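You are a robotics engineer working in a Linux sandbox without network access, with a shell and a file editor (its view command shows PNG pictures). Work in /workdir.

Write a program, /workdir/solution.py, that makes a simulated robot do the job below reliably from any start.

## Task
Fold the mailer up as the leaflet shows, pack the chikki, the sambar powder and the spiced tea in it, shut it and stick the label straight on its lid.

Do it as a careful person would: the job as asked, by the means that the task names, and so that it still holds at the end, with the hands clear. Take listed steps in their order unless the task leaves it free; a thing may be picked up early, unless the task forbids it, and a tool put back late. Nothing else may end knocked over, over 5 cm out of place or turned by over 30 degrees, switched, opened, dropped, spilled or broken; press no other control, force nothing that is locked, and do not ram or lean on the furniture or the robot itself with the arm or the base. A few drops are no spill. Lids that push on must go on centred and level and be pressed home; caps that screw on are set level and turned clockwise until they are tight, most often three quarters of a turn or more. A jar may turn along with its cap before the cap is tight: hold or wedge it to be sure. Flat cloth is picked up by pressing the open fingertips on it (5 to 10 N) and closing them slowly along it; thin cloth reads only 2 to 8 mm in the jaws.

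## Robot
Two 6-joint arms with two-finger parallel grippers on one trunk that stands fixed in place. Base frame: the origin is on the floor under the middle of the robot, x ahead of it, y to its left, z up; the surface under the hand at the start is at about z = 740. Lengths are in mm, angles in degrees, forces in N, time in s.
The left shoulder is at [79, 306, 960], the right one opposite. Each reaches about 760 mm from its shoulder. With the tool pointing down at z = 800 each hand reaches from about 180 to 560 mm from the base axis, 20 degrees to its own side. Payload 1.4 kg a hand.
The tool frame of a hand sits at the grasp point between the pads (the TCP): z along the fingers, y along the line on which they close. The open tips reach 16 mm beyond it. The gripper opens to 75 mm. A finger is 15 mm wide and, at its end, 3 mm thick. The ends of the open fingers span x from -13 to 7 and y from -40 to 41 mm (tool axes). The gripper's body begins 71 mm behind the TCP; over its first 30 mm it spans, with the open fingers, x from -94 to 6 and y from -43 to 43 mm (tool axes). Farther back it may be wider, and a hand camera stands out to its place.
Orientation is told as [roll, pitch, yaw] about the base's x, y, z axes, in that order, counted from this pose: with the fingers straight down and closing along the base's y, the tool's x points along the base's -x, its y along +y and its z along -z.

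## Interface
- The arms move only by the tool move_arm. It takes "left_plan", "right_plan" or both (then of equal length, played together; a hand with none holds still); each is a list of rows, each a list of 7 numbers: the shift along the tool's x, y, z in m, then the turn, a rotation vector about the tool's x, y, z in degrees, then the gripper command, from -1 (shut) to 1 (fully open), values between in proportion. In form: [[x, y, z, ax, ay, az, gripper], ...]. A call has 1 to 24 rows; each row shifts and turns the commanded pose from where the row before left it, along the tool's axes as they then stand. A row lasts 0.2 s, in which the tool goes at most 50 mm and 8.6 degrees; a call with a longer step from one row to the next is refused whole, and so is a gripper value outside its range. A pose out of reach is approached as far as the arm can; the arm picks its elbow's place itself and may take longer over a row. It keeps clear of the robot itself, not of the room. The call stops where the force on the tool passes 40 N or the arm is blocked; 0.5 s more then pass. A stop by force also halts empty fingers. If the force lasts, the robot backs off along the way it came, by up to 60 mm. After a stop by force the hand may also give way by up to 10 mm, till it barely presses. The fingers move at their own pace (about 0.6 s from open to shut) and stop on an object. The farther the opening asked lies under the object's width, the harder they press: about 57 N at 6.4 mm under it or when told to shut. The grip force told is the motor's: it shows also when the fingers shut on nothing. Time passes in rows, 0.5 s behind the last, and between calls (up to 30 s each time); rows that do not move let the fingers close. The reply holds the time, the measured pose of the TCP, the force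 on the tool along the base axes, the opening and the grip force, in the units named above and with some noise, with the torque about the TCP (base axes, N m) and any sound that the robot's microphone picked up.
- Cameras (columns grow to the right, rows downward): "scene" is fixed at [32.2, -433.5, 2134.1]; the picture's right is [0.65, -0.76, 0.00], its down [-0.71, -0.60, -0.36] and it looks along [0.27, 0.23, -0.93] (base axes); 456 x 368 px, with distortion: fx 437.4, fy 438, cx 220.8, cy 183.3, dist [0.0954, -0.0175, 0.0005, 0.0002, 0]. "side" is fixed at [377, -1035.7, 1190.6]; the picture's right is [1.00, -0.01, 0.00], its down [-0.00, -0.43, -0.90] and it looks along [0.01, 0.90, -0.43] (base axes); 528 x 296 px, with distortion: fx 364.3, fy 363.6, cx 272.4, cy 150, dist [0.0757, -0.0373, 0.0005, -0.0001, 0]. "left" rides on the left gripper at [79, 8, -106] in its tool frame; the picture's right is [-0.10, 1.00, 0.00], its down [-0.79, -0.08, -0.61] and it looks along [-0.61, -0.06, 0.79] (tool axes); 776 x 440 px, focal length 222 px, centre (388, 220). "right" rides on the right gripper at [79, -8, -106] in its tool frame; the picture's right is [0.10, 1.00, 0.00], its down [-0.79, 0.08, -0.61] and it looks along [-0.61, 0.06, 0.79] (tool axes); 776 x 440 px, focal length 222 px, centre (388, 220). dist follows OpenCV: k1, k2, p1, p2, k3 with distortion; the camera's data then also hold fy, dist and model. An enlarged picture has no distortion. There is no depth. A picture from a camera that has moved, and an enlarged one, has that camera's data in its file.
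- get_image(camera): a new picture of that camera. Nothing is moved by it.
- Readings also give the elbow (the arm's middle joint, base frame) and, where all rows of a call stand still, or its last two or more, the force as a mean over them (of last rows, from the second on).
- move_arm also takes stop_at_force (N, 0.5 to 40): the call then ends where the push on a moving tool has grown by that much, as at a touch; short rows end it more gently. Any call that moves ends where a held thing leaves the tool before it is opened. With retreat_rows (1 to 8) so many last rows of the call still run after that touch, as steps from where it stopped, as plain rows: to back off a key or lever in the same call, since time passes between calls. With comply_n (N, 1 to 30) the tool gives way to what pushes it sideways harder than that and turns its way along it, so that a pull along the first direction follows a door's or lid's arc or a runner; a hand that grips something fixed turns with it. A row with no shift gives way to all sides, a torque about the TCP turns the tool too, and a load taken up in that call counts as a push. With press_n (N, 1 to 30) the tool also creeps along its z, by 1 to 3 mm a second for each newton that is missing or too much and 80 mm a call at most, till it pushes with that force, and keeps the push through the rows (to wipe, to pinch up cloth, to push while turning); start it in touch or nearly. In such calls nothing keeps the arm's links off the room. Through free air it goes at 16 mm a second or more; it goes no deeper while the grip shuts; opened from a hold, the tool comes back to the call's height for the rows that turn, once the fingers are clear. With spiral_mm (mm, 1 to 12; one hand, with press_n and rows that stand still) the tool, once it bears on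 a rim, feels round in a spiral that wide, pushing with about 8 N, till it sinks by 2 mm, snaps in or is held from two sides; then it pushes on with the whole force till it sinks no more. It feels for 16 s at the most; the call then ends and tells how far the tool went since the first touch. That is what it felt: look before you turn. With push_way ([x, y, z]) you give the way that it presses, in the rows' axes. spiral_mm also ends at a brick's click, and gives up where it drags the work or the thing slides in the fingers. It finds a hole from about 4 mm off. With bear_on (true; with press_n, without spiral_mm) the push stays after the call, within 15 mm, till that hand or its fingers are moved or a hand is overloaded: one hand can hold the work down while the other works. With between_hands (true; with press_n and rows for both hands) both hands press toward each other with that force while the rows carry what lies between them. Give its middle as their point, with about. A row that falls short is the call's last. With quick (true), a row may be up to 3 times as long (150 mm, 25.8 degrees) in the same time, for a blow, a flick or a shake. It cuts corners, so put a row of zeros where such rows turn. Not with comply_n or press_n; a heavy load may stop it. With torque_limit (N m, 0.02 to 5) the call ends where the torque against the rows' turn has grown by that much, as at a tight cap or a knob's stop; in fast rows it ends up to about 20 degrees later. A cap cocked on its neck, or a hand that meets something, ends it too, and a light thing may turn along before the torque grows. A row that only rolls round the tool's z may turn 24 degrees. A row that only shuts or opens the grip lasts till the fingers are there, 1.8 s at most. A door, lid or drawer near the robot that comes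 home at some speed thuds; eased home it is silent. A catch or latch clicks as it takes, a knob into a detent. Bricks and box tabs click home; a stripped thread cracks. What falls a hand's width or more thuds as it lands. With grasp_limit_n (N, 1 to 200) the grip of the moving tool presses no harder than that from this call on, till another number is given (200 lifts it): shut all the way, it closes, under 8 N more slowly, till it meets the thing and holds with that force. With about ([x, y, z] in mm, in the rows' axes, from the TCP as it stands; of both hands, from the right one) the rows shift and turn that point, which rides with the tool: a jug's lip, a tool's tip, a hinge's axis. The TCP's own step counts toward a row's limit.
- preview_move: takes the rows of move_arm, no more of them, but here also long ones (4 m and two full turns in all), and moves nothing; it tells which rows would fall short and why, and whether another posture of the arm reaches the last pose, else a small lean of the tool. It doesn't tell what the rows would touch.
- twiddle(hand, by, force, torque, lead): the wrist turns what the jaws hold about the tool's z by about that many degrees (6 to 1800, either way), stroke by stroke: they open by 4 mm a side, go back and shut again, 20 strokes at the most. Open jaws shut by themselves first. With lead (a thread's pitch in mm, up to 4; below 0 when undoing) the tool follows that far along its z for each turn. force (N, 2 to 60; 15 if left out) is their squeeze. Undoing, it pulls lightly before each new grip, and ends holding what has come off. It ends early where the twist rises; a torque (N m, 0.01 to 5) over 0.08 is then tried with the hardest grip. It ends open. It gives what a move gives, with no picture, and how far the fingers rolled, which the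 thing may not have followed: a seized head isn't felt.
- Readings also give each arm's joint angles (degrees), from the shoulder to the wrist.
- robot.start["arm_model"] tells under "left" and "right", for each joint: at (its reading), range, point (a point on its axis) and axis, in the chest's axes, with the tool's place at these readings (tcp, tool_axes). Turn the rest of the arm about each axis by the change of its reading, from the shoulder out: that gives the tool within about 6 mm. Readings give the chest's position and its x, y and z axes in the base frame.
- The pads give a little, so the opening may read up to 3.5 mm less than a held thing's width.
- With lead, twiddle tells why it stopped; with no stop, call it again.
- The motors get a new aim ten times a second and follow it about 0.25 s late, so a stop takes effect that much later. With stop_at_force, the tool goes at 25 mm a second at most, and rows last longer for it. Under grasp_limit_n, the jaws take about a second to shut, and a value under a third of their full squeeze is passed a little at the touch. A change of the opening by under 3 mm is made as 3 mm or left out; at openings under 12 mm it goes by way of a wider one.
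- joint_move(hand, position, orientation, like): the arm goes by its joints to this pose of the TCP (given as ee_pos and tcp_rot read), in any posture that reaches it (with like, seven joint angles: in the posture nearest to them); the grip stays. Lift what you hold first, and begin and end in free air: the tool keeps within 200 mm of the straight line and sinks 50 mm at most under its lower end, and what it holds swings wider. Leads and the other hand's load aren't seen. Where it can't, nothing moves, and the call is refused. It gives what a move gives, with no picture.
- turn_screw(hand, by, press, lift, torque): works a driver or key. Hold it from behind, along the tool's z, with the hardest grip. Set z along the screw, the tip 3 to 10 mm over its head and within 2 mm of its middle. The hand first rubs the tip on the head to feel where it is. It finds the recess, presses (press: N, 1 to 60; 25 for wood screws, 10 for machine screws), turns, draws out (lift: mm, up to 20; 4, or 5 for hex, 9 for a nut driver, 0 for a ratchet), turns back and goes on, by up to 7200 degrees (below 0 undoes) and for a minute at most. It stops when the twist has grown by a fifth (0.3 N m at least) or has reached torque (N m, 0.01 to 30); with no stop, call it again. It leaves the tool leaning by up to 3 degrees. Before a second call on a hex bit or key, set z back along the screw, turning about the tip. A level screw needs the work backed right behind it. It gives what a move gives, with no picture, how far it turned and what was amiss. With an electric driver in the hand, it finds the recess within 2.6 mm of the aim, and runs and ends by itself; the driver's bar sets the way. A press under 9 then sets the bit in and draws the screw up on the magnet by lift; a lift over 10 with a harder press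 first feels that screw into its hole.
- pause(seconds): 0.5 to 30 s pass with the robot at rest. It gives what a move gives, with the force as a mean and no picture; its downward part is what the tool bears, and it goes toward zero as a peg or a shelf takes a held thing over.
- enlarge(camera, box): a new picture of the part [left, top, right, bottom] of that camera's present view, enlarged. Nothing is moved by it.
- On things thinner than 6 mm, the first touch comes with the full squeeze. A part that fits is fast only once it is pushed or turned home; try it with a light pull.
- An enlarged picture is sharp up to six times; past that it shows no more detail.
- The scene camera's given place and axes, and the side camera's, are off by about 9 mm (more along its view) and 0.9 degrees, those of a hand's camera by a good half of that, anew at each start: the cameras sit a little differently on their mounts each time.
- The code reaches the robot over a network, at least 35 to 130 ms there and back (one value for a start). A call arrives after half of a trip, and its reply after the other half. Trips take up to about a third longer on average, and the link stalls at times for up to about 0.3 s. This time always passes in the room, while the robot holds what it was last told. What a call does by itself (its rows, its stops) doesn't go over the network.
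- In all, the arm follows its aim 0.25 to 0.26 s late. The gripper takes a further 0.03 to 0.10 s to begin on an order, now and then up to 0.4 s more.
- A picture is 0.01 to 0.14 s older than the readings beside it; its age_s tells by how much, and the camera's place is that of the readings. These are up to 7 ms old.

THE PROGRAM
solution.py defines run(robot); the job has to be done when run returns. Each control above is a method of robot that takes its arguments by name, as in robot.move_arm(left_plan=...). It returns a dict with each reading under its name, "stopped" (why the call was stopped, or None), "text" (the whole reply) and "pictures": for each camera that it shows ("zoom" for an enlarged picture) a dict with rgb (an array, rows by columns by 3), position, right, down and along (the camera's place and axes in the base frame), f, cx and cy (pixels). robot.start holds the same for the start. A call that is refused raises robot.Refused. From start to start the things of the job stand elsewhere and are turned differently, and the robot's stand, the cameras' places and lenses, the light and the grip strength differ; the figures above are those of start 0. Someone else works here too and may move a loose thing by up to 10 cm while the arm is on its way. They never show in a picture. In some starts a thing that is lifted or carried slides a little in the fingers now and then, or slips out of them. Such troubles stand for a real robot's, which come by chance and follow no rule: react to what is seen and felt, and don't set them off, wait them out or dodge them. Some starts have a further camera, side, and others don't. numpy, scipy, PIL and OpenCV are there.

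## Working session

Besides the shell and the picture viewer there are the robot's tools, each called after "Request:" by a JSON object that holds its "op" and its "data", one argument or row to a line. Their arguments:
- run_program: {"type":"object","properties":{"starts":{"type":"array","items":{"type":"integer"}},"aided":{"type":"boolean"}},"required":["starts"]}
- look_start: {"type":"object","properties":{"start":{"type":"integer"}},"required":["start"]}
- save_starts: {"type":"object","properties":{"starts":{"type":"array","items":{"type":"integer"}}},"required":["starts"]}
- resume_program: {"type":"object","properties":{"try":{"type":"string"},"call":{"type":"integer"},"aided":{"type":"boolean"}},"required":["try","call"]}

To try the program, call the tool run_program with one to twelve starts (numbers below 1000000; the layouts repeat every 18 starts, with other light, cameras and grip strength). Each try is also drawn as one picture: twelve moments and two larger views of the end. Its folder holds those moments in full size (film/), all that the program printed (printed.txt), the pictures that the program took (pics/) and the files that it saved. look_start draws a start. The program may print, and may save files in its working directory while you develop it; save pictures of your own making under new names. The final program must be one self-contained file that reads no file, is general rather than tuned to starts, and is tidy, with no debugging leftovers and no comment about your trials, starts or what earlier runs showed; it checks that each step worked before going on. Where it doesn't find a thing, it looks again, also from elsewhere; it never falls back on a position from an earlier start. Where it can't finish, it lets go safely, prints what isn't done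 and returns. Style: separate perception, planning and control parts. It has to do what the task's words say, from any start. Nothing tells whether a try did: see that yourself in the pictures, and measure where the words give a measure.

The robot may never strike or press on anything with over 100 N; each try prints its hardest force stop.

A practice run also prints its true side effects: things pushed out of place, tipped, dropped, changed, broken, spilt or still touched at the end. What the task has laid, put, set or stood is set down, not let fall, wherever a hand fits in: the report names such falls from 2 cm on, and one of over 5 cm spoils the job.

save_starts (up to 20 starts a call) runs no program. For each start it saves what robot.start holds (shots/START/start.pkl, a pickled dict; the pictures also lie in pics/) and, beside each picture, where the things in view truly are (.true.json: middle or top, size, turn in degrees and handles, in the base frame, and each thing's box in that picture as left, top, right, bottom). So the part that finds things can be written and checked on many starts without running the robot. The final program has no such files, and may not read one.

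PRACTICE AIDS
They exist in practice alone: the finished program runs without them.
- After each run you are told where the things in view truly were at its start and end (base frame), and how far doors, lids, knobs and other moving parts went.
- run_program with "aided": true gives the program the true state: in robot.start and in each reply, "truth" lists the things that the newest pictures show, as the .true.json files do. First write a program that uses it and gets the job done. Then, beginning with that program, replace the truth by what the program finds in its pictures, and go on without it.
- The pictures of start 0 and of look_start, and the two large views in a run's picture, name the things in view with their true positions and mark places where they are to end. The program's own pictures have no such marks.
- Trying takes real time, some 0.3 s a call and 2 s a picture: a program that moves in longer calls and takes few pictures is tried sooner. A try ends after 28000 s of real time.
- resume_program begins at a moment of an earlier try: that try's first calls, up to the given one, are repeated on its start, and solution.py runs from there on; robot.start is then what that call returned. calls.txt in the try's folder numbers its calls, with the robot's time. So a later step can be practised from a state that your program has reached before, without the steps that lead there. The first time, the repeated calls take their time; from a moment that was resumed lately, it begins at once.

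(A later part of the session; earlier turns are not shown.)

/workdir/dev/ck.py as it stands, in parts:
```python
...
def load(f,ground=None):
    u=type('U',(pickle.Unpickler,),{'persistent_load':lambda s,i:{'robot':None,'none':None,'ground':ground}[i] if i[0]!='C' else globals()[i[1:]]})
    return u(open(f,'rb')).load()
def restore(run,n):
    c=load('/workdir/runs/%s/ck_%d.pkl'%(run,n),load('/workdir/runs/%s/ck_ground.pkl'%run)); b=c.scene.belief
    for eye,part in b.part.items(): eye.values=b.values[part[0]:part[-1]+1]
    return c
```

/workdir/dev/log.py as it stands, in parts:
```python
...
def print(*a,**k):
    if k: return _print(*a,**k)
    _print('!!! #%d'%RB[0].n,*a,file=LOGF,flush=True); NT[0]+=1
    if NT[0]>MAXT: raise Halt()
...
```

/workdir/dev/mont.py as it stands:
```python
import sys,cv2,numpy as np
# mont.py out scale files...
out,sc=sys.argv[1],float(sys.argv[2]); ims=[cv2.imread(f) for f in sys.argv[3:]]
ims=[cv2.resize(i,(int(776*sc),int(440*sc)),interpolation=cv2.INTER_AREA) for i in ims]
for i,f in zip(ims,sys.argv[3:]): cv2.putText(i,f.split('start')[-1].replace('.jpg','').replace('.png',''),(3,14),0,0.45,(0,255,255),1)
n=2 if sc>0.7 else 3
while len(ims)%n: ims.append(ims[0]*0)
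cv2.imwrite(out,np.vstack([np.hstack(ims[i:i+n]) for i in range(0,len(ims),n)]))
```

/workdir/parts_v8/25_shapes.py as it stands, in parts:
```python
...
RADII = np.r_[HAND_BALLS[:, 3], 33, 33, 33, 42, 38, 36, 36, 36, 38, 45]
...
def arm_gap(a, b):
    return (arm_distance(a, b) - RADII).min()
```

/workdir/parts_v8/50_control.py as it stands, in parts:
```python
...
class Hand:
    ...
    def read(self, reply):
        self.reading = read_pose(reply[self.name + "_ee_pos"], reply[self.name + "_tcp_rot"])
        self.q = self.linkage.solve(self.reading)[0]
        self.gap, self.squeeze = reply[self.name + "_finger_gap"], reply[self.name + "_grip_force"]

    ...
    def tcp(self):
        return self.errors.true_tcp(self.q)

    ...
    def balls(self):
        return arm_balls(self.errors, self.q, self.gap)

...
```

Request:
{"op": "run_program", "data": {
  "starts": [46,50,53],
  "aided": true
}}

```text
start 46: the program ran to its end; ended at 58 s after 38 calls; force stops 0; side effects: parcel label is still touched; picture: runs/095_start46/film.png
truly, at the start (base frame, mm): mailer middle [391.0, -20.0, 741.0], turned -73.0 degrees; chikki middle [373.0, -516.0, 749.0], turned -139.0 degrees; mailer inside top [395.0, -19.0, 743.0], turned -73.0 degrees; sambar powder middle [370.0, 331.0, 751.0], turned 179.0 degrees; spiced tea middle [294.0, -304.0, 751.0], turned -154.0 degrees; label middle [545.0, -311.0, 815.0], turned -74.0 degrees; mailer right inner wall middle [449.0, -210.0, 741.0], turned to 0.0 degrees (shut 90.0, open 0.0); mailer right front ear middle [341.0, -162.0, 741.0], turned to -0.0 degrees (shut 90.0, open 0.0); mailer right wall top middle [439.0, -178.0, 741.0], turned to 0.0 degrees (shut 90.0, open 0.0); mailer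 right outer wall middle [429.0, -144.0, 741.0], turned to -0.0 degrees (shut 90.0, open 0.0); label feeder middle [581.0, -300.0, 777.0], turned -74.0 degrees; mailer left inner wall middle [333.0, 170.0, 741.0], turned to 0.0 degrees (shut 90.0, open 0.0); mailer right back ear middle [511.0, -110.0, 741.0], turned to 0.0 degrees (shut 90.0, open 0.0); mailer left wall top middle [343.0, 138.0, 741.0], turned to 0.0 degrees (shut 90.0, open 0.0); mailer front wall middle [304.0, -46.0, 741.0], turned to 0.0 degrees (shut 90.0, open 0.0); mailer left outer wall middle [353.0, 104.0, 741.0], turned to -0.0 degrees (shut 90.0, open 0.0)
truly, at the end (base frame, mm): mailer middle [391.0, -20.0, 741.0], turned -73.0 degrees; chikki middle [373.0, -516.0, 749.0], turned -139.0 degrees; mailer inside top [395.0, -19.0, 743.0], turned -73.0 degrees; sambar powder middle [370.0, 331.0, 751.0], turned 179.0 degrees; spiced tea middle [294.0, -304.0, 751.0], turned -154.0 degrees; label middle [554.0, -307.0, 870.0], turned -74.0 degrees; label feeder middle [581.0, -300.0, 777.0], turned -74.0 degrees; mailer right inner wall middle [449.0, -210.0, 741.0], turned to 0.0 degrees (shut 90.0, open 0.0); mailer left inner wall middle [333.0, 170.0, 741.0], turned to 0.0 degrees (shut 90.0, open 0.0); mailer right wall top middle [439.0, -178.0, 741.0], turned to 0.0 degrees (shut 90.0, open 0.0); mailer left wall top middle [343.0, 138.0, 741.0], turned to 0.0 degrees (shut 90.0, open 0.0); mailer left back ear middle [441.0, 122.0, 741.0], turned to 0.0 degrees (shut 90.0, open 0.0); mailer right outer wall middle [429.0, -144.0, 741.0], turned to -0.0 degrees (shut 90.0, open 0.0); mailer left outer wall middle [353.0, 104.0, 741.0], turned to -0.0 degrees (shut 90.0, open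 0.0); mailer right back ear middle [511.0, -110.0, 741.0], turned to 0.0 degrees (shut 90.0, open 0.0); mailer left lid wing middle [531.0, 138.0, 741.0], turned to 0.0 degrees (shut 90.0, open 0.0)
truly, parts that move: mailer right inner wall turns from 90 (shut) to 0 (open) degrees: 0 at the start, 0 to 0 on the way, 0 at the end; mailer right front ear turns from 90 (shut) to 0 (open) degrees: -0 at the start, -0 to -0 on the way, -0 at the end; mailer right wall top turns from 90 (shut) to 0 (open) degrees: 0 at the start, 0 to 0 on the way, 0 at the end; mailer right outer wall turns from 90 (shut) to 0 (open) degrees: -0 at the start, -0 to -0 on the way, -0 at the end; mailer left inner wall turns from 90 (shut) to 0 (open) degrees: 0 at the start, 0 to 0 on the way, 0 at the end; mailer right back ear turns from 90 (shut) to 0 (open) degrees: 0 at the start, 0 to 0 on the way, 0 at the end; mailer left wall top turns from 90 (shut) to 0 (open) degrees: 0 at the start, 0 to 0 on the way, 0 at the end; mailer front wall turns from 90 (shut) to 0 (open) degrees: 0 at the start, 0 to 0 on the way, 0 at the end

start 50: the program ran to its end; ended at 58 s after 39 calls; force stops 0; side effects: none; picture: runs/095_start50/film.png
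truly, at the start (base frame, mm): mailer middle [255.0, 18.0, 741.0], turned -88.0 degrees; chikki middle [308.0, -394.0, 749.0], turned 10.0 degrees; mailer inside top [259.0, 18.0, 743.0], turned -88.0 degrees; sambar powder middle [368.0, 337.0, 751.0], turned 66.0 degrees; spiced tea middle [561.0, -397.0, 751.0], turned -14.0 degrees; label middle [422.0, -241.0, 815.0], turned -110.0 degrees; mailer back wall middle [345.0, 22.0, 741.0], turned to -0.0 degrees (shut 90.0, open 0.0); mailer left outer wall middle [250.0, 148.0, 741.0], turned to -0.0 degrees (shut 90.0, open 0.0); mailer front wall middle [165.0, 15.0, 741.0], turned to 0.0 degrees (shut 90.0, open 0.0); mailer left back ear middle [339.0, 143.0, 741.0], turned to 0.0 degrees (shut 90.0, open 0.0); mailer left wall top middle [248.0, 183.0, 741.0], turned to 0.0 degrees (shut 90.0, open 0.0); mailer left front ear middle [161.0, 136.0, 741.0], turned to -0.0 degrees (shut 90.0, open 0.0); mailer right outer wall middle [260.0, -112.0, 741.0], turned to -0.0 degrees (shut 90.0, open 0.0); mailer lid middle [434.0, 25.0, 741.0], turned to -0.0 degrees (shut 90.0, open 0.0); mailer right back ear middle [349.0, -99.0, 741.0], turned to 0.0 degrees (shut 90.0, open 0.0); mailer left inner wall middle [247.0, 217.0, 741.0], turned to 0.0 degrees (shut 90.0, open 0.0)
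truly, at the end (base frame, mm): mailer middle [255.0, 18.0, 741.0], turned -88.0 degrees; chikki middle [308.0, -394.0, 749.0], turned 10.0 degrees; mailer inside top [259.0, 18.0, 743.0], turned -88.0 degrees; sambar powder middle [368.0, 337.0, 751.0], turned 66.0 degrees; spiced tea middle [561.0, -397.0, 751.0], turned -14.0 degrees; label middle [422.0, -241.0, 815.0], turned -110.0 degrees; label feeder middle [458.0, -254.0, 777.0], turned -110.0 degrees; mailer right inner wall middle [263.0, -181.0, 741.0], turned to 0.0 degrees (shut 90.0, open 0.0); mailer right back ear middle [349.0, -99.0, 741.0], turned to 0.0 degrees (shut 90.0, open 0.0); mailer right wall top middle [261.0, -147.0, 741.0], turned to 0.0 degrees (shut 90.0, open 0.0); mailer right outer wall middle [260.0, -112.0, 741.0], turned to -0.0 degrees (shut 90.0, open 0.0); mailer right lid wing middle [439.0, -85.0, 741.0], turned to 0.0 degrees (shut 90.0, open 0.0); mailer right front ear middle [170.0, -106.0, 741.0], turned to -0.0 degrees (shut 90.0, open 0.0); mailer back wall middle [345.0, 22.0, 741.0], turned to -0.0 degrees (shut 90.0, open 0.0); mailer lid middle [434.0, 25.0, 741.0], turned to -0.0 degrees (shut 90.0, open 0.0); mailer tuck flap middle [519.0, 29.0, 741.0], turned to -0.0 degrees (shut 90.0, open 0.0)
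truly, parts that move: mailer back wall turns from 90 (shut) to 0 (open) degrees: -0 at the start, -0 to -0 on the way, -0 at the end; mailer left outer wall turns from 90 (shut) to 0 (open) degrees: -0 at the start, -0 to -0 on the way, -0 at the end; mailer front wall turns from 90 (shut) to 0 (open) degrees: 0 at the start, 0 to 0 on the way, 0 at the end; mailer left back ear turns from 90 (shut) to 0 (open) degrees: 0 at the start, 0 to 0 on the way, 0 at the end; mailer left wall top turns from 90 (shut) to 0 (open) degrees: 0 at the start, 0 to 0 on the way, 0 at the end; mailer left front ear turns from 90 (shut) to 0 (open) degrees: -0 at the start, -0 to -0 on the way, -0 at the end; mailer right outer wall turns from 90 (shut) to 0 (open) degrees: -0 at the start, -0 to -0 on the way, -0 at the end; mailer lid turns from 90 (shut) to 0 (open) degrees: -0 at the start, -0 to -0 on the way, -0 at the end

start 53: the program ran to its end; ended at 57 s after 38 calls; force stops 0; side effects: parcel label is still touched; picture: runs/095_start53/film.png
truly, at the start (base frame, mm): mailer middle [362.0, 86.0, 741.0], turned -88.0 degrees; chikki middle [309.0, -382.0, 749.0], turned -14.0 degrees; mailer inside top [366.0, 86.0, 743.0], turned -88.0 degrees; sambar powder middle [442.0, 472.0, 751.0], turned 53.0 degrees; spiced tea middle [512.0, -350.0, 751.0], turned -102.0 degrees; label middle [502.0, -132.0, 815.0], turned -121.0 degrees; mailer right inner wall middle [368.0, -113.0, 741.0], turned to 0.0 degrees (shut 90.0, open 0.0); mailer front wall middle [272.0, 83.0, 741.0], turned to 0.0 degrees (shut 90.0, open 0.0); mailer right wall top middle [367.0, -79.0, 741.0], turned to 0.0 degrees (shut 90.0, open 0.0); mailer left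 front ear middle [269.0, 205.0, 741.0], turned to -0.0 degrees (shut 90.0, open 0.0); mailer left outer wall middle [358.0, 216.0, 741.0], turned to -0.0 degrees (shut 90.0, open 0.0); mailer right outer wall middle [366.0, -44.0, 741.0], turned to -0.0 degrees (shut 90.0, open 0.0); label feeder middle [535.0, -152.0, 777.0], turned -121.0 degrees; mailer back wall middle [453.0, 89.0, 741.0], turned to -0.0 degrees (shut 90.0, open 0.0); mailer left wall top middle [357.0, 251.0, 741.0], turned to 0.0 degrees (shut 90.0, open 0.0); mailer right front ear middle [276.0, -38.0, 741.0], turned to -0.0 degrees (shut 90.0, open 0.0)
truly, at the end (base frame, mm): mailer middle [362.0, 86.0, 741.0], turned -88.0 degrees; chikki middle [309.0, -382.0, 749.0], turned -14.0 degrees; mailer inside top [366.0, 86.0, 743.0], turned -88.0 degrees; sambar powder middle [442.0, 472.0, 751.0], turned 53.0 degrees; spiced tea middle [512.0, -350.0, 751.0], turned -102.0 degrees; label middle [510.0, -138.0, 862.0], turned -121.0 degrees; label feeder middle [535.0, -152.0, 777.0], turned -121.0 degrees; mailer right back ear middle [455.0, -32.0, 741.0], turned to 0.0 degrees (shut 90.0, open 0.0); mailer right inner wall middle [368.0, -113.0, 741.0], turned to 0.0 degrees (shut 90.0, open 0.0); mailer right wall top middle [367.0, -79.0, 741.0], turned to 0.0 degrees (shut 90.0, open 0.0); mailer right lid wing middle [545.0, -19.0, 741.0], turned to 0.0 degrees (shut 90.0, open 0.0); mailer right outer wall middle [366.0, -44.0, 741.0], turned to -0.0 degrees (shut 90.0, open 0.0); mailer back wall middle [453.0, 89.0, 741.0], turned to -0.0 degrees (shut 90.0, open 0.0); mailer right front ear middle [276.0, -38.0, 741.0], turned to -0.0 degrees (shut 90.0, open 0.0); mailer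 lid middle [541.0, 91.0, 741.0], turned to -0.0 degrees (shut 90.0, open 0.0); mailer tuck flap middle [627.0, 94.0, 741.0], turned to -0.0 degrees (shut 90.0, open 0.0)
truly, parts that move: mailer right inner wall turns from 90 (shut) to 0 (open) degrees: 0 at the start, 0 to 0 on the way, 0 at the end; mailer front wall turns from 90 (shut) to 0 (open) degrees: 0 at the start, 0 to 0 on the way, 0 at the end; mailer right wall top turns from 90 (shut) to 0 (open) degrees: 0 at the start, 0 to 0 on the way, 0 at the end; mailer left front ear turns from 90 (shut) to 0 (open) degrees: -0 at the start, -0 to -0 on the way, -0 at the end; mailer left outer wall turns from 90 (shut) to 0 (open) degrees: -0 at the start, -0 to -0 on the way, -0 at the end; mailer right outer wall turns from 90 (shut) to 0 (open) degrees: -0 at the start, -0 to -0 on the way, -0 at the end; mailer back wall turns from 90 (shut) to 0 (open) degrees: -0 at the start, -0 to -0 on the way, -0 at the end; mailer left wall top turns from 90 (shut) to 0 (open) degrees: 0 at the start, 0 to 0 on the way, 0 at the end
```

```bash
cd /workdir; for s in 46 50 53; do grep -A22 take_label runs/095_start$s/log.txt | cut -c1-200; done; ls runs/095_start50/*.jpg | grep 'side\|own'; python3 dev/mont.py viz/lab50.png 0.6 runs/095_start50/side_*.jpg runs/095_start50/own_*.jpg runs/095_start53/own_*.jpg
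```

```text
== #23 t41 cpu8 take_label
    #25 look R True q0.72/20 d [-1.2 -0.5 -0.9] E(393 -24 -73) T(391 -20 -73 t0) 
    label 0.98 (545 -316 -75) label T(545 -311 815 y-74 t0)
     #26 go R [321.2   8.4  85.7] e [0.8 1.2 0.4] trim [-0.6 -1.  -0.4] F [0.1 0.7 3.4] g34.2 
      cmd-reading [ 0.2 -1.   1.  -0.1  0.1  0.1] label T(545 -311 815 y-74 t0)
     #29 go R [322.1  32.6  81.9] e [ 0.5 -0.7 -0.1] trim [-1.  -0.6 -0.3] F [ 0.6 -0.3 -2. ] g34.2 
      cmd-reading [ 0.1  3.9  0.7 -0.5 -0.3 -0.3] label T(545 -311 815 y-74 t0)
     #32 go R [322.1  32.6  81.9] e [0.9 0.2 0.7] trim [-1.  -0.6 -0.3] F [-1.1 -0.6  0.6] g0.4/56 
      cmd-reading [ 0.8  3.   0.7 -0.3 -0.2  0. ] label T(546 -310 822 y-74 t0)
     #35 go R [322.5  45.  145.1] e [-0.2  0.9  1.2] trim [-1.  -0.6 -0.3] F [-0.5  0.5 -0.8] g0.4/57 
      cmd-reading [ 0.2  2.7 -0.4 -0.3 -0.3 -0.2] label T(554 -307 870 y-74 t32)
    #38 look R None q0.15/2 d [0. 0. 0.] E(393 -24 -73) T(391 -20 -73 t0) 
    label 1.00 (462 -315 -84) label T(554 -307 870 y-74 t32)
CRASH Traceback (most recent call last):
  File "solution.py", line 3621, in run
    else: _run(RB[0])
          ~~~~^^^^^^^
  File "solution.py", line 3637, in _run
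    take_label(crew)
    ~~~~~~~~~~^^^^^^
  File "solution.py", line 3552, in g
    r=f(*a,**k)
  File "solution.py", line 3357, in take_label
    require(scene.find_label(crew.frame @ label, 12, 8)[1] < 0.5, "the label has stayed on the feeder")
    ~~~~~~~^^^^^^^^^^^^^^^^^^^^^^^^^^^^^^^^^^^^^^^^^^^^^^^^^^^^^^^^^^^^^^^^^^^^^^^^^^^^^^^^^^^^^^^^^^^^
  File "solution.py", line 2437, in require
    raise Trouble(trouble)
<run_path>.Trouble: the label has stayed on the feeder

END #38 t58 cpu10 E(393 -24 -73) T(391 -20 -73 t0)  label T(554 -307 870 y-74 t32) sambar T(370 331 751 y179 t0) chikki T(373 -516 749 y-139 t0) spiced T(294 -304 751 y-154 t0)
== #22 t39 cpu9 take_label
   park R
    #26 look L True q0.83/44 d [ 1.  -0.9 -2. ] E(242 15 -88) T(255 18 -88 t0) 
    label 0.89 (410 -243 -109) label T(422 -241 815 y-110 t0)
     #27 go L [244.8 106.   81.6] e [ 2.3 -2.1 13. ] trim [ -1.9   1.7 -10.4] F [-1.7 -0.6  2.3] g33.9 
      cmd-reading [  4.2 -13.3   5.8   0.3   0.5   0.4] label T(422 -241 815 y-110 t0)
     #30 go L [254.  129.   79.3] e [ -6.8 -25.   15.6] trim [  2.2  16.  -16. ] F [-2.6 -0.8  1.4] g33.9 
      cmd-reading [  7.2 -15.9  32.2   0.3   0.6   0.7] label T(422 -241 815 y-110 t0)
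     #33 go L [254.  129.   79.3] e [ -7.1 -24.9  15.4] trim [  2.2  16.  -16. ] F [-2.4 -1.   1.6] g17.0/0 
      cmd-reading [  9.2 -22.9  49.    0.5   0.5   1.1] label T(422 -241 815 y-110 t0)
     #36 go L [259.  141.5 145.1] e [ -9.3 -24.2   9.4] trim [  2.2  16.  -16. ] F [ 4.1  1.3 -1.5] g0.0 
      cmd-reading [  6.2 -13.4  46.5   0.1   0.3   0.6] label T(422 -241 815 y-110 t0)
    #39 look L True q0.78/21 d [ 0.6 -1.1  0. ] E(242 15 -88) T(255 18 -88 t0) 
    label 0.99 (410 -244 -109) label T(422 -241 815 y-110 t0)
CRASH Traceback (most recent call last):
  File "solution.py", line 3621, in run
    else: _run(RB[0])
          ~~~~^^^^^^^
  File "solution.py", line 3637, in _run
    take_label(crew)
    ~~~~~~~~~~^^^^^^
  File "solution.py", line 3552, in g
    r=f(*a,**k)
  File "solution.py", line 3357, in take_label
    require(scene.find_label(crew.frame @ label, 12, 8)[1] < 0.5, "the label has stayed on the feeder")
    ~~~~~~~^^^^^^^^^^^^^^^^^^^^^^^^^^^^^^^^^^^^^^^^^^^^^^^^^^^^^^^^^^^^^^^^^^^^^^^^^^^^^^^^^^^^^^^^^^^^
  File "solution.py", line 2437, in require
    raise Trouble(trouble)
<run_path>.Trouble: the label has stayed on the feeder

END #39 t58 cpu10 E(242 15 -88) T(255 18 -88 t0)  label T(422 -241 815 y-110 t0) sambar T(368 337 751 y66 t0) chikki T(308 -394 749 y10 t0) spiced T(561 -397 751 y-14 t0)
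== #22 t39 cpu9 take_label
   park R
    #25 look L True q0.85/175 d [-2.4 -1.7 -3.8] E(356 88 -88) T(362 86 -88 t0) 
    label 0.96 (498 -129 -120) label T(502 -132 815 y-121 t0)
     #26 go L [194.5  90.5  89.5] e [-0.5 -0.7 -0. ] trim [0.4 0.5 0. ] F [-4.9 -2.6  1.7] g34.0 
      cmd-reading [ 1.4  0.6  2.5 -0.5 -0.  -0.5] label T(502 -132 815 y-121 t0)
     #29 go L [206.9 110.3  84.4] e [ 0.   0.2 -2.4] trim [0.4 0.4 1.5] F [-3.7 -2.6  0.8] g34.0 
      cmd-reading [-0.3  8.  -1.8 -0.7 -0.1 -0.3] label T(502 -132 815 y-121 t0)
     #32 go L [206.9 110.3  84.4] e [ 3.7  2.2 17.1] trim [0.4 0.4 1.5] F [-1.9 -0.8  1.1] g0.4/52 
      cmd-reading [ 1.6 -9.1  4.9  1.   0.1  0.4] label T(509 -140 832 y-121 t20)
     #35 go L [212.8 119.8 145.2] e [-0.4  0.2 -0.4] trim [0.4 0.4 1.5] F [-0.9 -0.2 -1.3] g0.4/52 
      cmd-reading [-0.3  7.4 -2.1 -0.8 -0.2 -0.1] label T(510 -138 862 y-121 t41)
    #38 look L True q0.84/127 d [ 1.4 -1.7  0.3] E(355 88 -88) T(362 86 -88 t0) 
    label 0.06 (443 -155 -130) label T(510 -138 862 y-121 t41)
   -> label T(510 -138 862 y-121 t41)
END #38 t56 cpu11 E(355 88 -88) T(362 86 -88 t0)  label T(510 -138 862 y-121 t41) sambar T(442 472 751 y53 t0) chikki T(309 -382 749 y-14 t0) spiced T(512 -350 751 y-102 t0)
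runs/095_start50/own_27.jpg
runs/095_start50/own_30.jpg
runs/095_start50/own_33.jpg
runs/095_start50/own_36.jpg
runs/095_start50/side_27.jpg
runs/095_start50/side_30.jpg
runs/095_start50/side_33.jpg
runs/095_start50/side_36.jpg
```

View /workdir/viz/lab50.png

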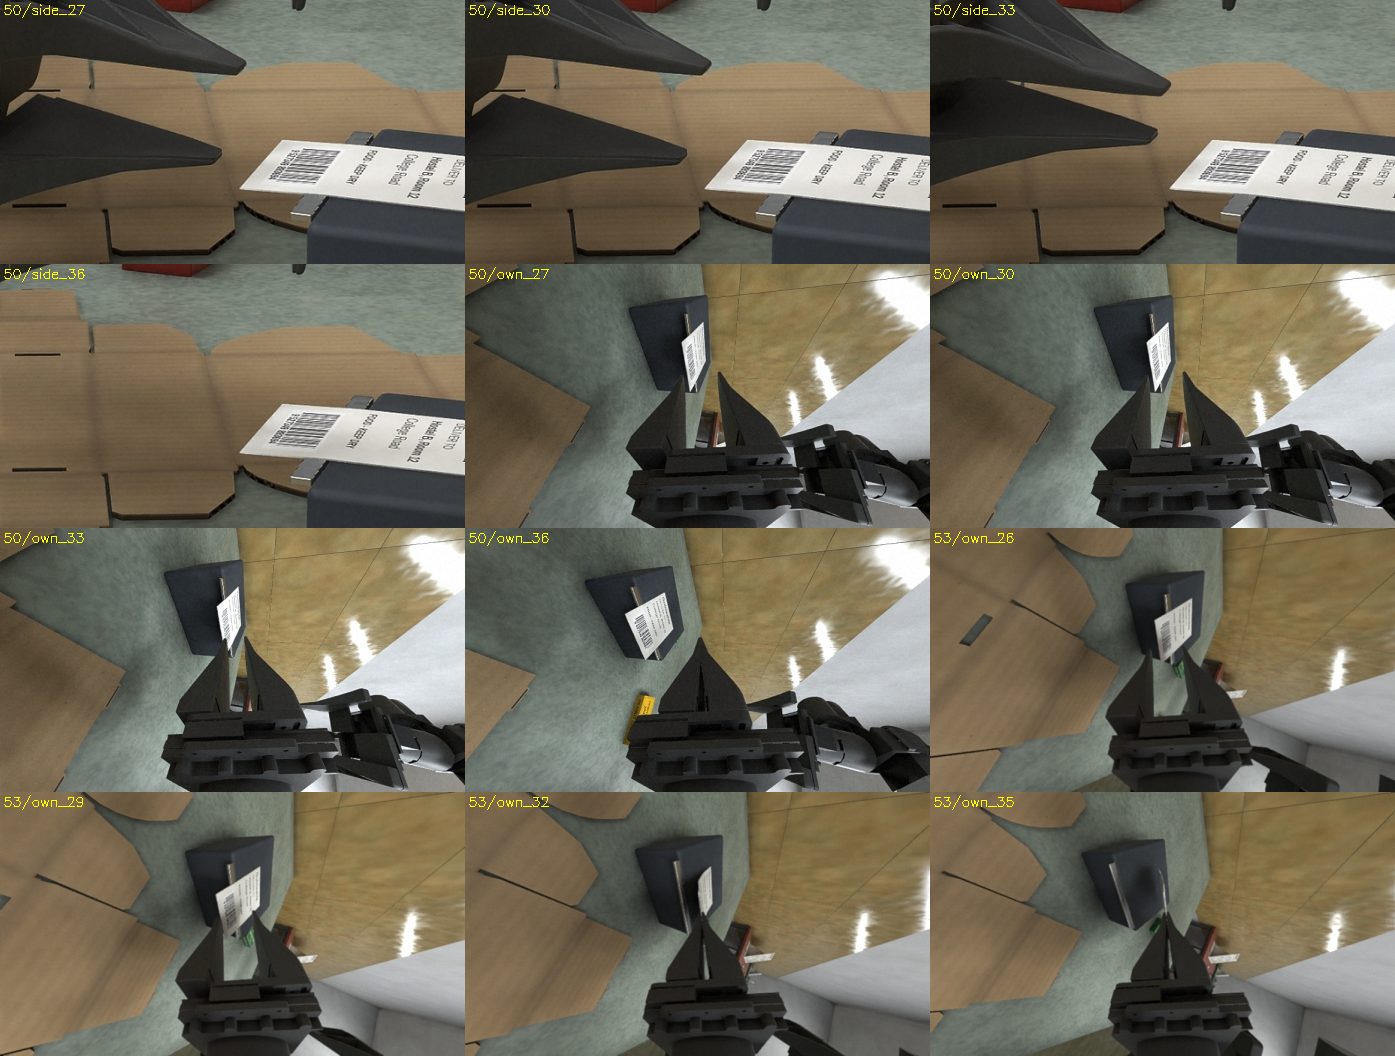

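```bash
cd /workdir; sed -n 22,36p runs/095_start50/calls.txt | cut -c1-400; cat > /tmp/t4.py <<'EOF'
exec(open('dev/ck.py').read())
c=restore('093_start50',int(sorted(glob.glob('runs/093_start50/ck_[0-9]*.pkl'))[0].split('ck_')[1][:-4]))
for run in ('095_start50','094_start50'):
  for d in pickle.load(open('runs/%s/data.pkl'%run,'rb'))[-2:]:
    for e,p,q,g in zip(c.hands,d['postures'],d['q'],d['gaps']): e.errors.posture,e.q,e.gap=p,q,g
    a,b=c.left.balls(),c.right.balls()
    D=np.linalg.norm(a[:,None]-b[None],axis=-1)-RADII[:,None]-RADII[None]; i,j=np.unravel_index(D.argmin(),D.shape)
    print(d['n'],arm_gap(a,b),i,j,a[i],b[j],RADII[i],RADII[j],c.left.tcp[:3,3],c.right.tcp[:3,3],c.left.q,c.right.q)
EOF
python3 /tmp/t4.py; cat parts/25_shapes.py parts/40_room.py
```

```text
22 39.1 s move_arm
23 43.2 s move_arm
24 49.1 s move_arm
25 49.9 s move_arm
26 50.0 s get_image
27 51.5 s move_arm
28 51.6 s get_image
29 51.7 s enlarge
30 52.5 s move_arm
31 52.6 s get_image
32 52.8 s enlarge
33 54.1 s move_arm
34 54.2 s get_image
35 54.3 s enlarge
36 58.0 s move_arm
26 120.19740295410156 89 72 [ 249.  -272.5  920.8] [ 275.9 -381.8 1011.4] 13.0 11.346153846153847 [ 333.6 -213.8  867.6] [ 322.  -440.4  948.1] [-78.4  58.6  80.2 -23.4  58.2  61.7] [ -28.2    8.5  101.7   74.8   13.1 -116.7]
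39 94.89521026611328 89 72 [ 271.9 -278.4  952.5] [ 276.  -381.9 1011.4] 13.0 11.346153846153847 [ 356.3 -220.8  897.9] [ 322.1 -440.5  948.1] [-76.   57.   76.1 -19.8  56.   62.9] [ -28.2    8.5  101.7   74.8   13.1 -116.7]
21 44.536468505859375 86 100 [281.6 189.2 981.1] [209.5 135.3 990.3] 13.0 33.0 [318.6 248.6 888.8] [235.1  20.  832.6] [-11.    1.2 123.   50.6 -12.9  74.7] [ 71.1  34.   96.2  46.  -28.6  29.9]
25 75.92459106445312 100 72 [ 182.3 -312.3  979. ] [ 275.7 -380.9 1011.3] 33.0 11.346153846153847 [ 327.5 -219.3  886.1] [ 321.6 -439.5  947.9] [-79.   80.5  19.2  48.7  64.6  32.4] [ -28.     8.5  101.8   74.9   13.  -116.6]
# ============================================================================
# The room that a hand takes up, as balls in its tool frame
# ============================================================================

def make_hand_balls():
    """Rows of x, y, z, radius and the side (0 for the body) that a ball moves to as the jaws open."""
    balls = []
    for back in (2, 6, 11, 17, 24, 32, 41, 51, 62):
        radius = np.interp(back, (0, 20, 40, 55, 68), (3, 9, 15, 20, 25)) / 2
        heel = np.interp(back, (0, 20, 40, 55, 68), (-8, -23, -45, -68, -95))
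        for x in np.linspace(7 - radius, heel + radius, 2 + int((7 - heel) / (2.2 * radius + 3))):
            balls += [(x, s * radius, 16 - back, radius, s) for s in SIDES]
    balls += [(x, y, -73, 13, 0) for x in (-7, -32, -57, -82) for y in (-37, -12, 12, 37)]
    balls += [(-44, 0, z, 33, 0) for z in (-105, -135, -165, -195)]
    balls += [(x, 0, z, 11, 0) for x, z in ((0, -125), (20, -128), (40, -131), (62, -131))]
    return np.array(balls + [(88, 0, -118, 22, 0)], float)


HAND_BALLS = make_hand_balls()
RADII = np.r_[HAND_BALLS[:, 3], 33, 33, 33, 42, 38, 36, 36, 36, 38, 45]
STOUT = RADII > 4


def hand_balls(gap):
    return HAND_BALLS[:, :3] + np.outer(HAND_BALLS[:, 4], EY) * gap / 2


def arm_balls(errors, q, gap):
    """For one posture or many: the centres of balls (of RADII) that cover a hand, its wrist and its forearm."""
    tcp, points, axes = errors.linkage.chain(q + errors.joint_error(q))
    elbow, knuckle, wrist, above = points[..., 2, :], points[..., 3, :], points[..., 4, :], axes[..., 4, :]
    links = [wrist + above * 35, wrist + above * 65, (wrist + knuckle) / 2 + above * 45]
    links += [knuckle + (elbow - knuckle) * part for part in (0, 0.15, 0.3, 0.45, 0.6, 0.8, 1)]
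    hand = hand_balls(gap) @ np.swapaxes(tcp[..., :3, :3], -1, -2) + tcp[..., None, :3, 3]
    return apply(errors.foot_error(), np.concatenate([hand, np.stack(links, -2)], -2))


def arm_distance(points, balls):
    """How far points lie from an arm in one posture or several; the slim ends of its fingers are left out."""
    centres, flat = balls[..., STOUT, :].reshape(-1, 3), points.reshape(-1, 3)
    least = np.full(len(flat), np.inf, np.float32)
    x, y, z = np.float32(flat.T)
    for (a, b, c), radius in zip(np.float32(centres), itertools.cycle(np.float32(RADII[STOUT]))):
        np.minimum(least, np.sqrt((x - a) ** 2 + (y - b) ** 2 + (z - c) ** 2) - radius, out=least)
    return least.reshape(points.shape[:-1])


def arm_gap(a, b):
    return (arm_distance(a, b) - RADII).min()

# ============================================================================
# Planning: free room and routes through it
# ============================================================================

def outline_maps():
    """For each panel, how far each point of the flat blank's plane lies outside it."""
    coarse = BLANK.map[2::4, 2::4]
    return np.array([cv2.distanceTransform(np.pad(np.uint8(coarse != index), 60, constant_values=1), cv2.DIST_L2, 5)
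                     for index in range(len(NAMES))])


OUTLINE_MAPS = outline_maps()


class Block:
    """An upright box that stands on the table."""

    def __init__(self, frame, size):
        """frame: at the middle of its foot."""
        self.frame, self.size = frame, np.array(size, float)

    def distance(self, points):
        local = apply(inverse(self.frame), points) - EZ * self.size[2] / 2
        beyond = np.abs(local) - self.size / 2
        return np.linalg.norm(np.maximum(beyond, 0), axis=-1) + np.minimum(beyond.max(-1), 0)


ROBOT_BODY = [Block(pose((0, 0, 0)), (326, 830, 852)), Block(pose((0, 0, 0)), (90, 90, 2000))]


class Room:
    """What an arm must keep clear of."""

    def __init__(self, frame, angles, blocks=(), other_arm=None, touched=()):
        self.table, self.blocks, self.other_arm = frame[2, 3], list(blocks), other_arm
        self.frames, self.touched = frame @ all_placed(angles), touched

    def distances(self, points):
        """For each obstacle, how far the points lie from it."""
        found = {"table": points[..., 2] - self.table}
        for name, frame, outside in zip(NAMES, self.frames, OUTLINE_MAPS):
            flat = apply(inverse(frame), points)
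            cell = (flat[..., :2] - BLANK.CORNER + 60).clip(0, vec(*outside.shape[::-1]) - 1).astype(int)
            found[name] = np.hypot(outside[cell[..., 1], cell[..., 0]], flat[..., 2] - CARD / 2) - CARD / 2
        found["robot"] = np.minimum(*(block.distance(points) for block in ROBOT_BODY)) - 10
        found["robot"][..., -4:] = 1000
        for index, block in enumerate(self.blocks):
            found["thing", index] = block.distance(points)
        if self.other_arm is not None:
            found["other arm"] = arm_distance(points, self.other_arm) - 5
        return found

    def gap(self, balls):
        return min((distance - RADII).min() for name, distance in self.distances(balls).items()
                   if name not in self.touched)

    def eases(self, balls, working):
        """For each obstacle, the room left as a share of what is wanted, which grows away from the fingertips.

        So many mm of the fingers' ends may meet what is to be touched.
        """
        back = np.r_[16 - HAND_BALLS[:, 2], np.full(len(RADII) - len(HAND_BALLS), 200)]
        wanted = 6 + np.minimum(0.2 * back, 16)
        return {name: ((distance - RADII + 3) / wanted)[..., back > (working if name in self.touched else 0)].min(-1)
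                for name, distance in self.distances(balls).items()}


def joint_way(postures, step):
    """The way through some postures, without the first, cut into steps."""
    way = []
    for a, b in zip(postures, postures[1:]):
        count = 1 + int((np.abs(b - a) * (1.5, 1.5, 1.5, 1, 1, 0.7)).max() / step)
        way += [a + (b - a) * (i + 1) / count for i in range(count)]
    return way


def route(room, errors, start, goal, gap, load=None, wanted=22):
    """Postures that lead from one to another with room to spare, or with the most that was found; and that room."""
    def tightest(postures, floor):
        least = wanted
        way = joint_way(postures, 3.5)
        for index in np.argsort((np.arange(len(way)) * 0.618) % 1):
            balls = arm_balls(errors, way[index], gap)
            allowed = min(max(np.linalg.norm(balls - end, axis=1).mean(), 0) * 0.25 + spare
                          for end, spare in zip(ends, spares))
            least = min(least, room_at(way[index], balls) + max(wanted - allowed, 0))
            if least <= floor:
                break
        return least

    def room_at(q, balls):
        if load is None:
            return room.gap(balls)
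        carried = room.distances(apply(errors.true_tcp(q), load))
        return min(room.gap(balls), *(far.min() - 5 for far in carried.values()))

    def raised(q, back, up):
        tcp = errors.true_tcp(q)
        posture, margin = errors.reading_for(shifted(tcp, EZ * up - tcp[:3, 2] * back))
        return posture if margin > 0 else q

    ends = [arm_balls(errors, q, gap) for q in (start, goal)]
    spares = [room_at(q, end) - 1 for q, end in zip((start, goal), ends)]
    chance, limits = np.random.default_rng(0), errors.linkage.LIMITS
    ways = [[]] + [[raised(start, a, b), raised(goal, a, b)] for a, b in
                   ((40, 0), (0, 40), (50, 50), (100, 0), (0, 110), (80, 110), (0, 200))]
    for _ in range(150):
        early, late = (raised(q, chance.uniform(0, 110), chance.uniform(0, 120)) for q in (start, goal))
        middle = (early + late) / 2 + chance.normal(size=6) * (20, 15, 15, 25, 25, 25)
        ways.append([early, middle.clip(limits[:, 0] + 5, limits[:, 1] - 5), late])
    best, most = [], -np.inf
    for way in ways:
        least = tightest([start] + way + [goal], most)
        if least > most:
            best, most = way, least
        if most >= wanted - 3:
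            break
    return best + [goal], most
```

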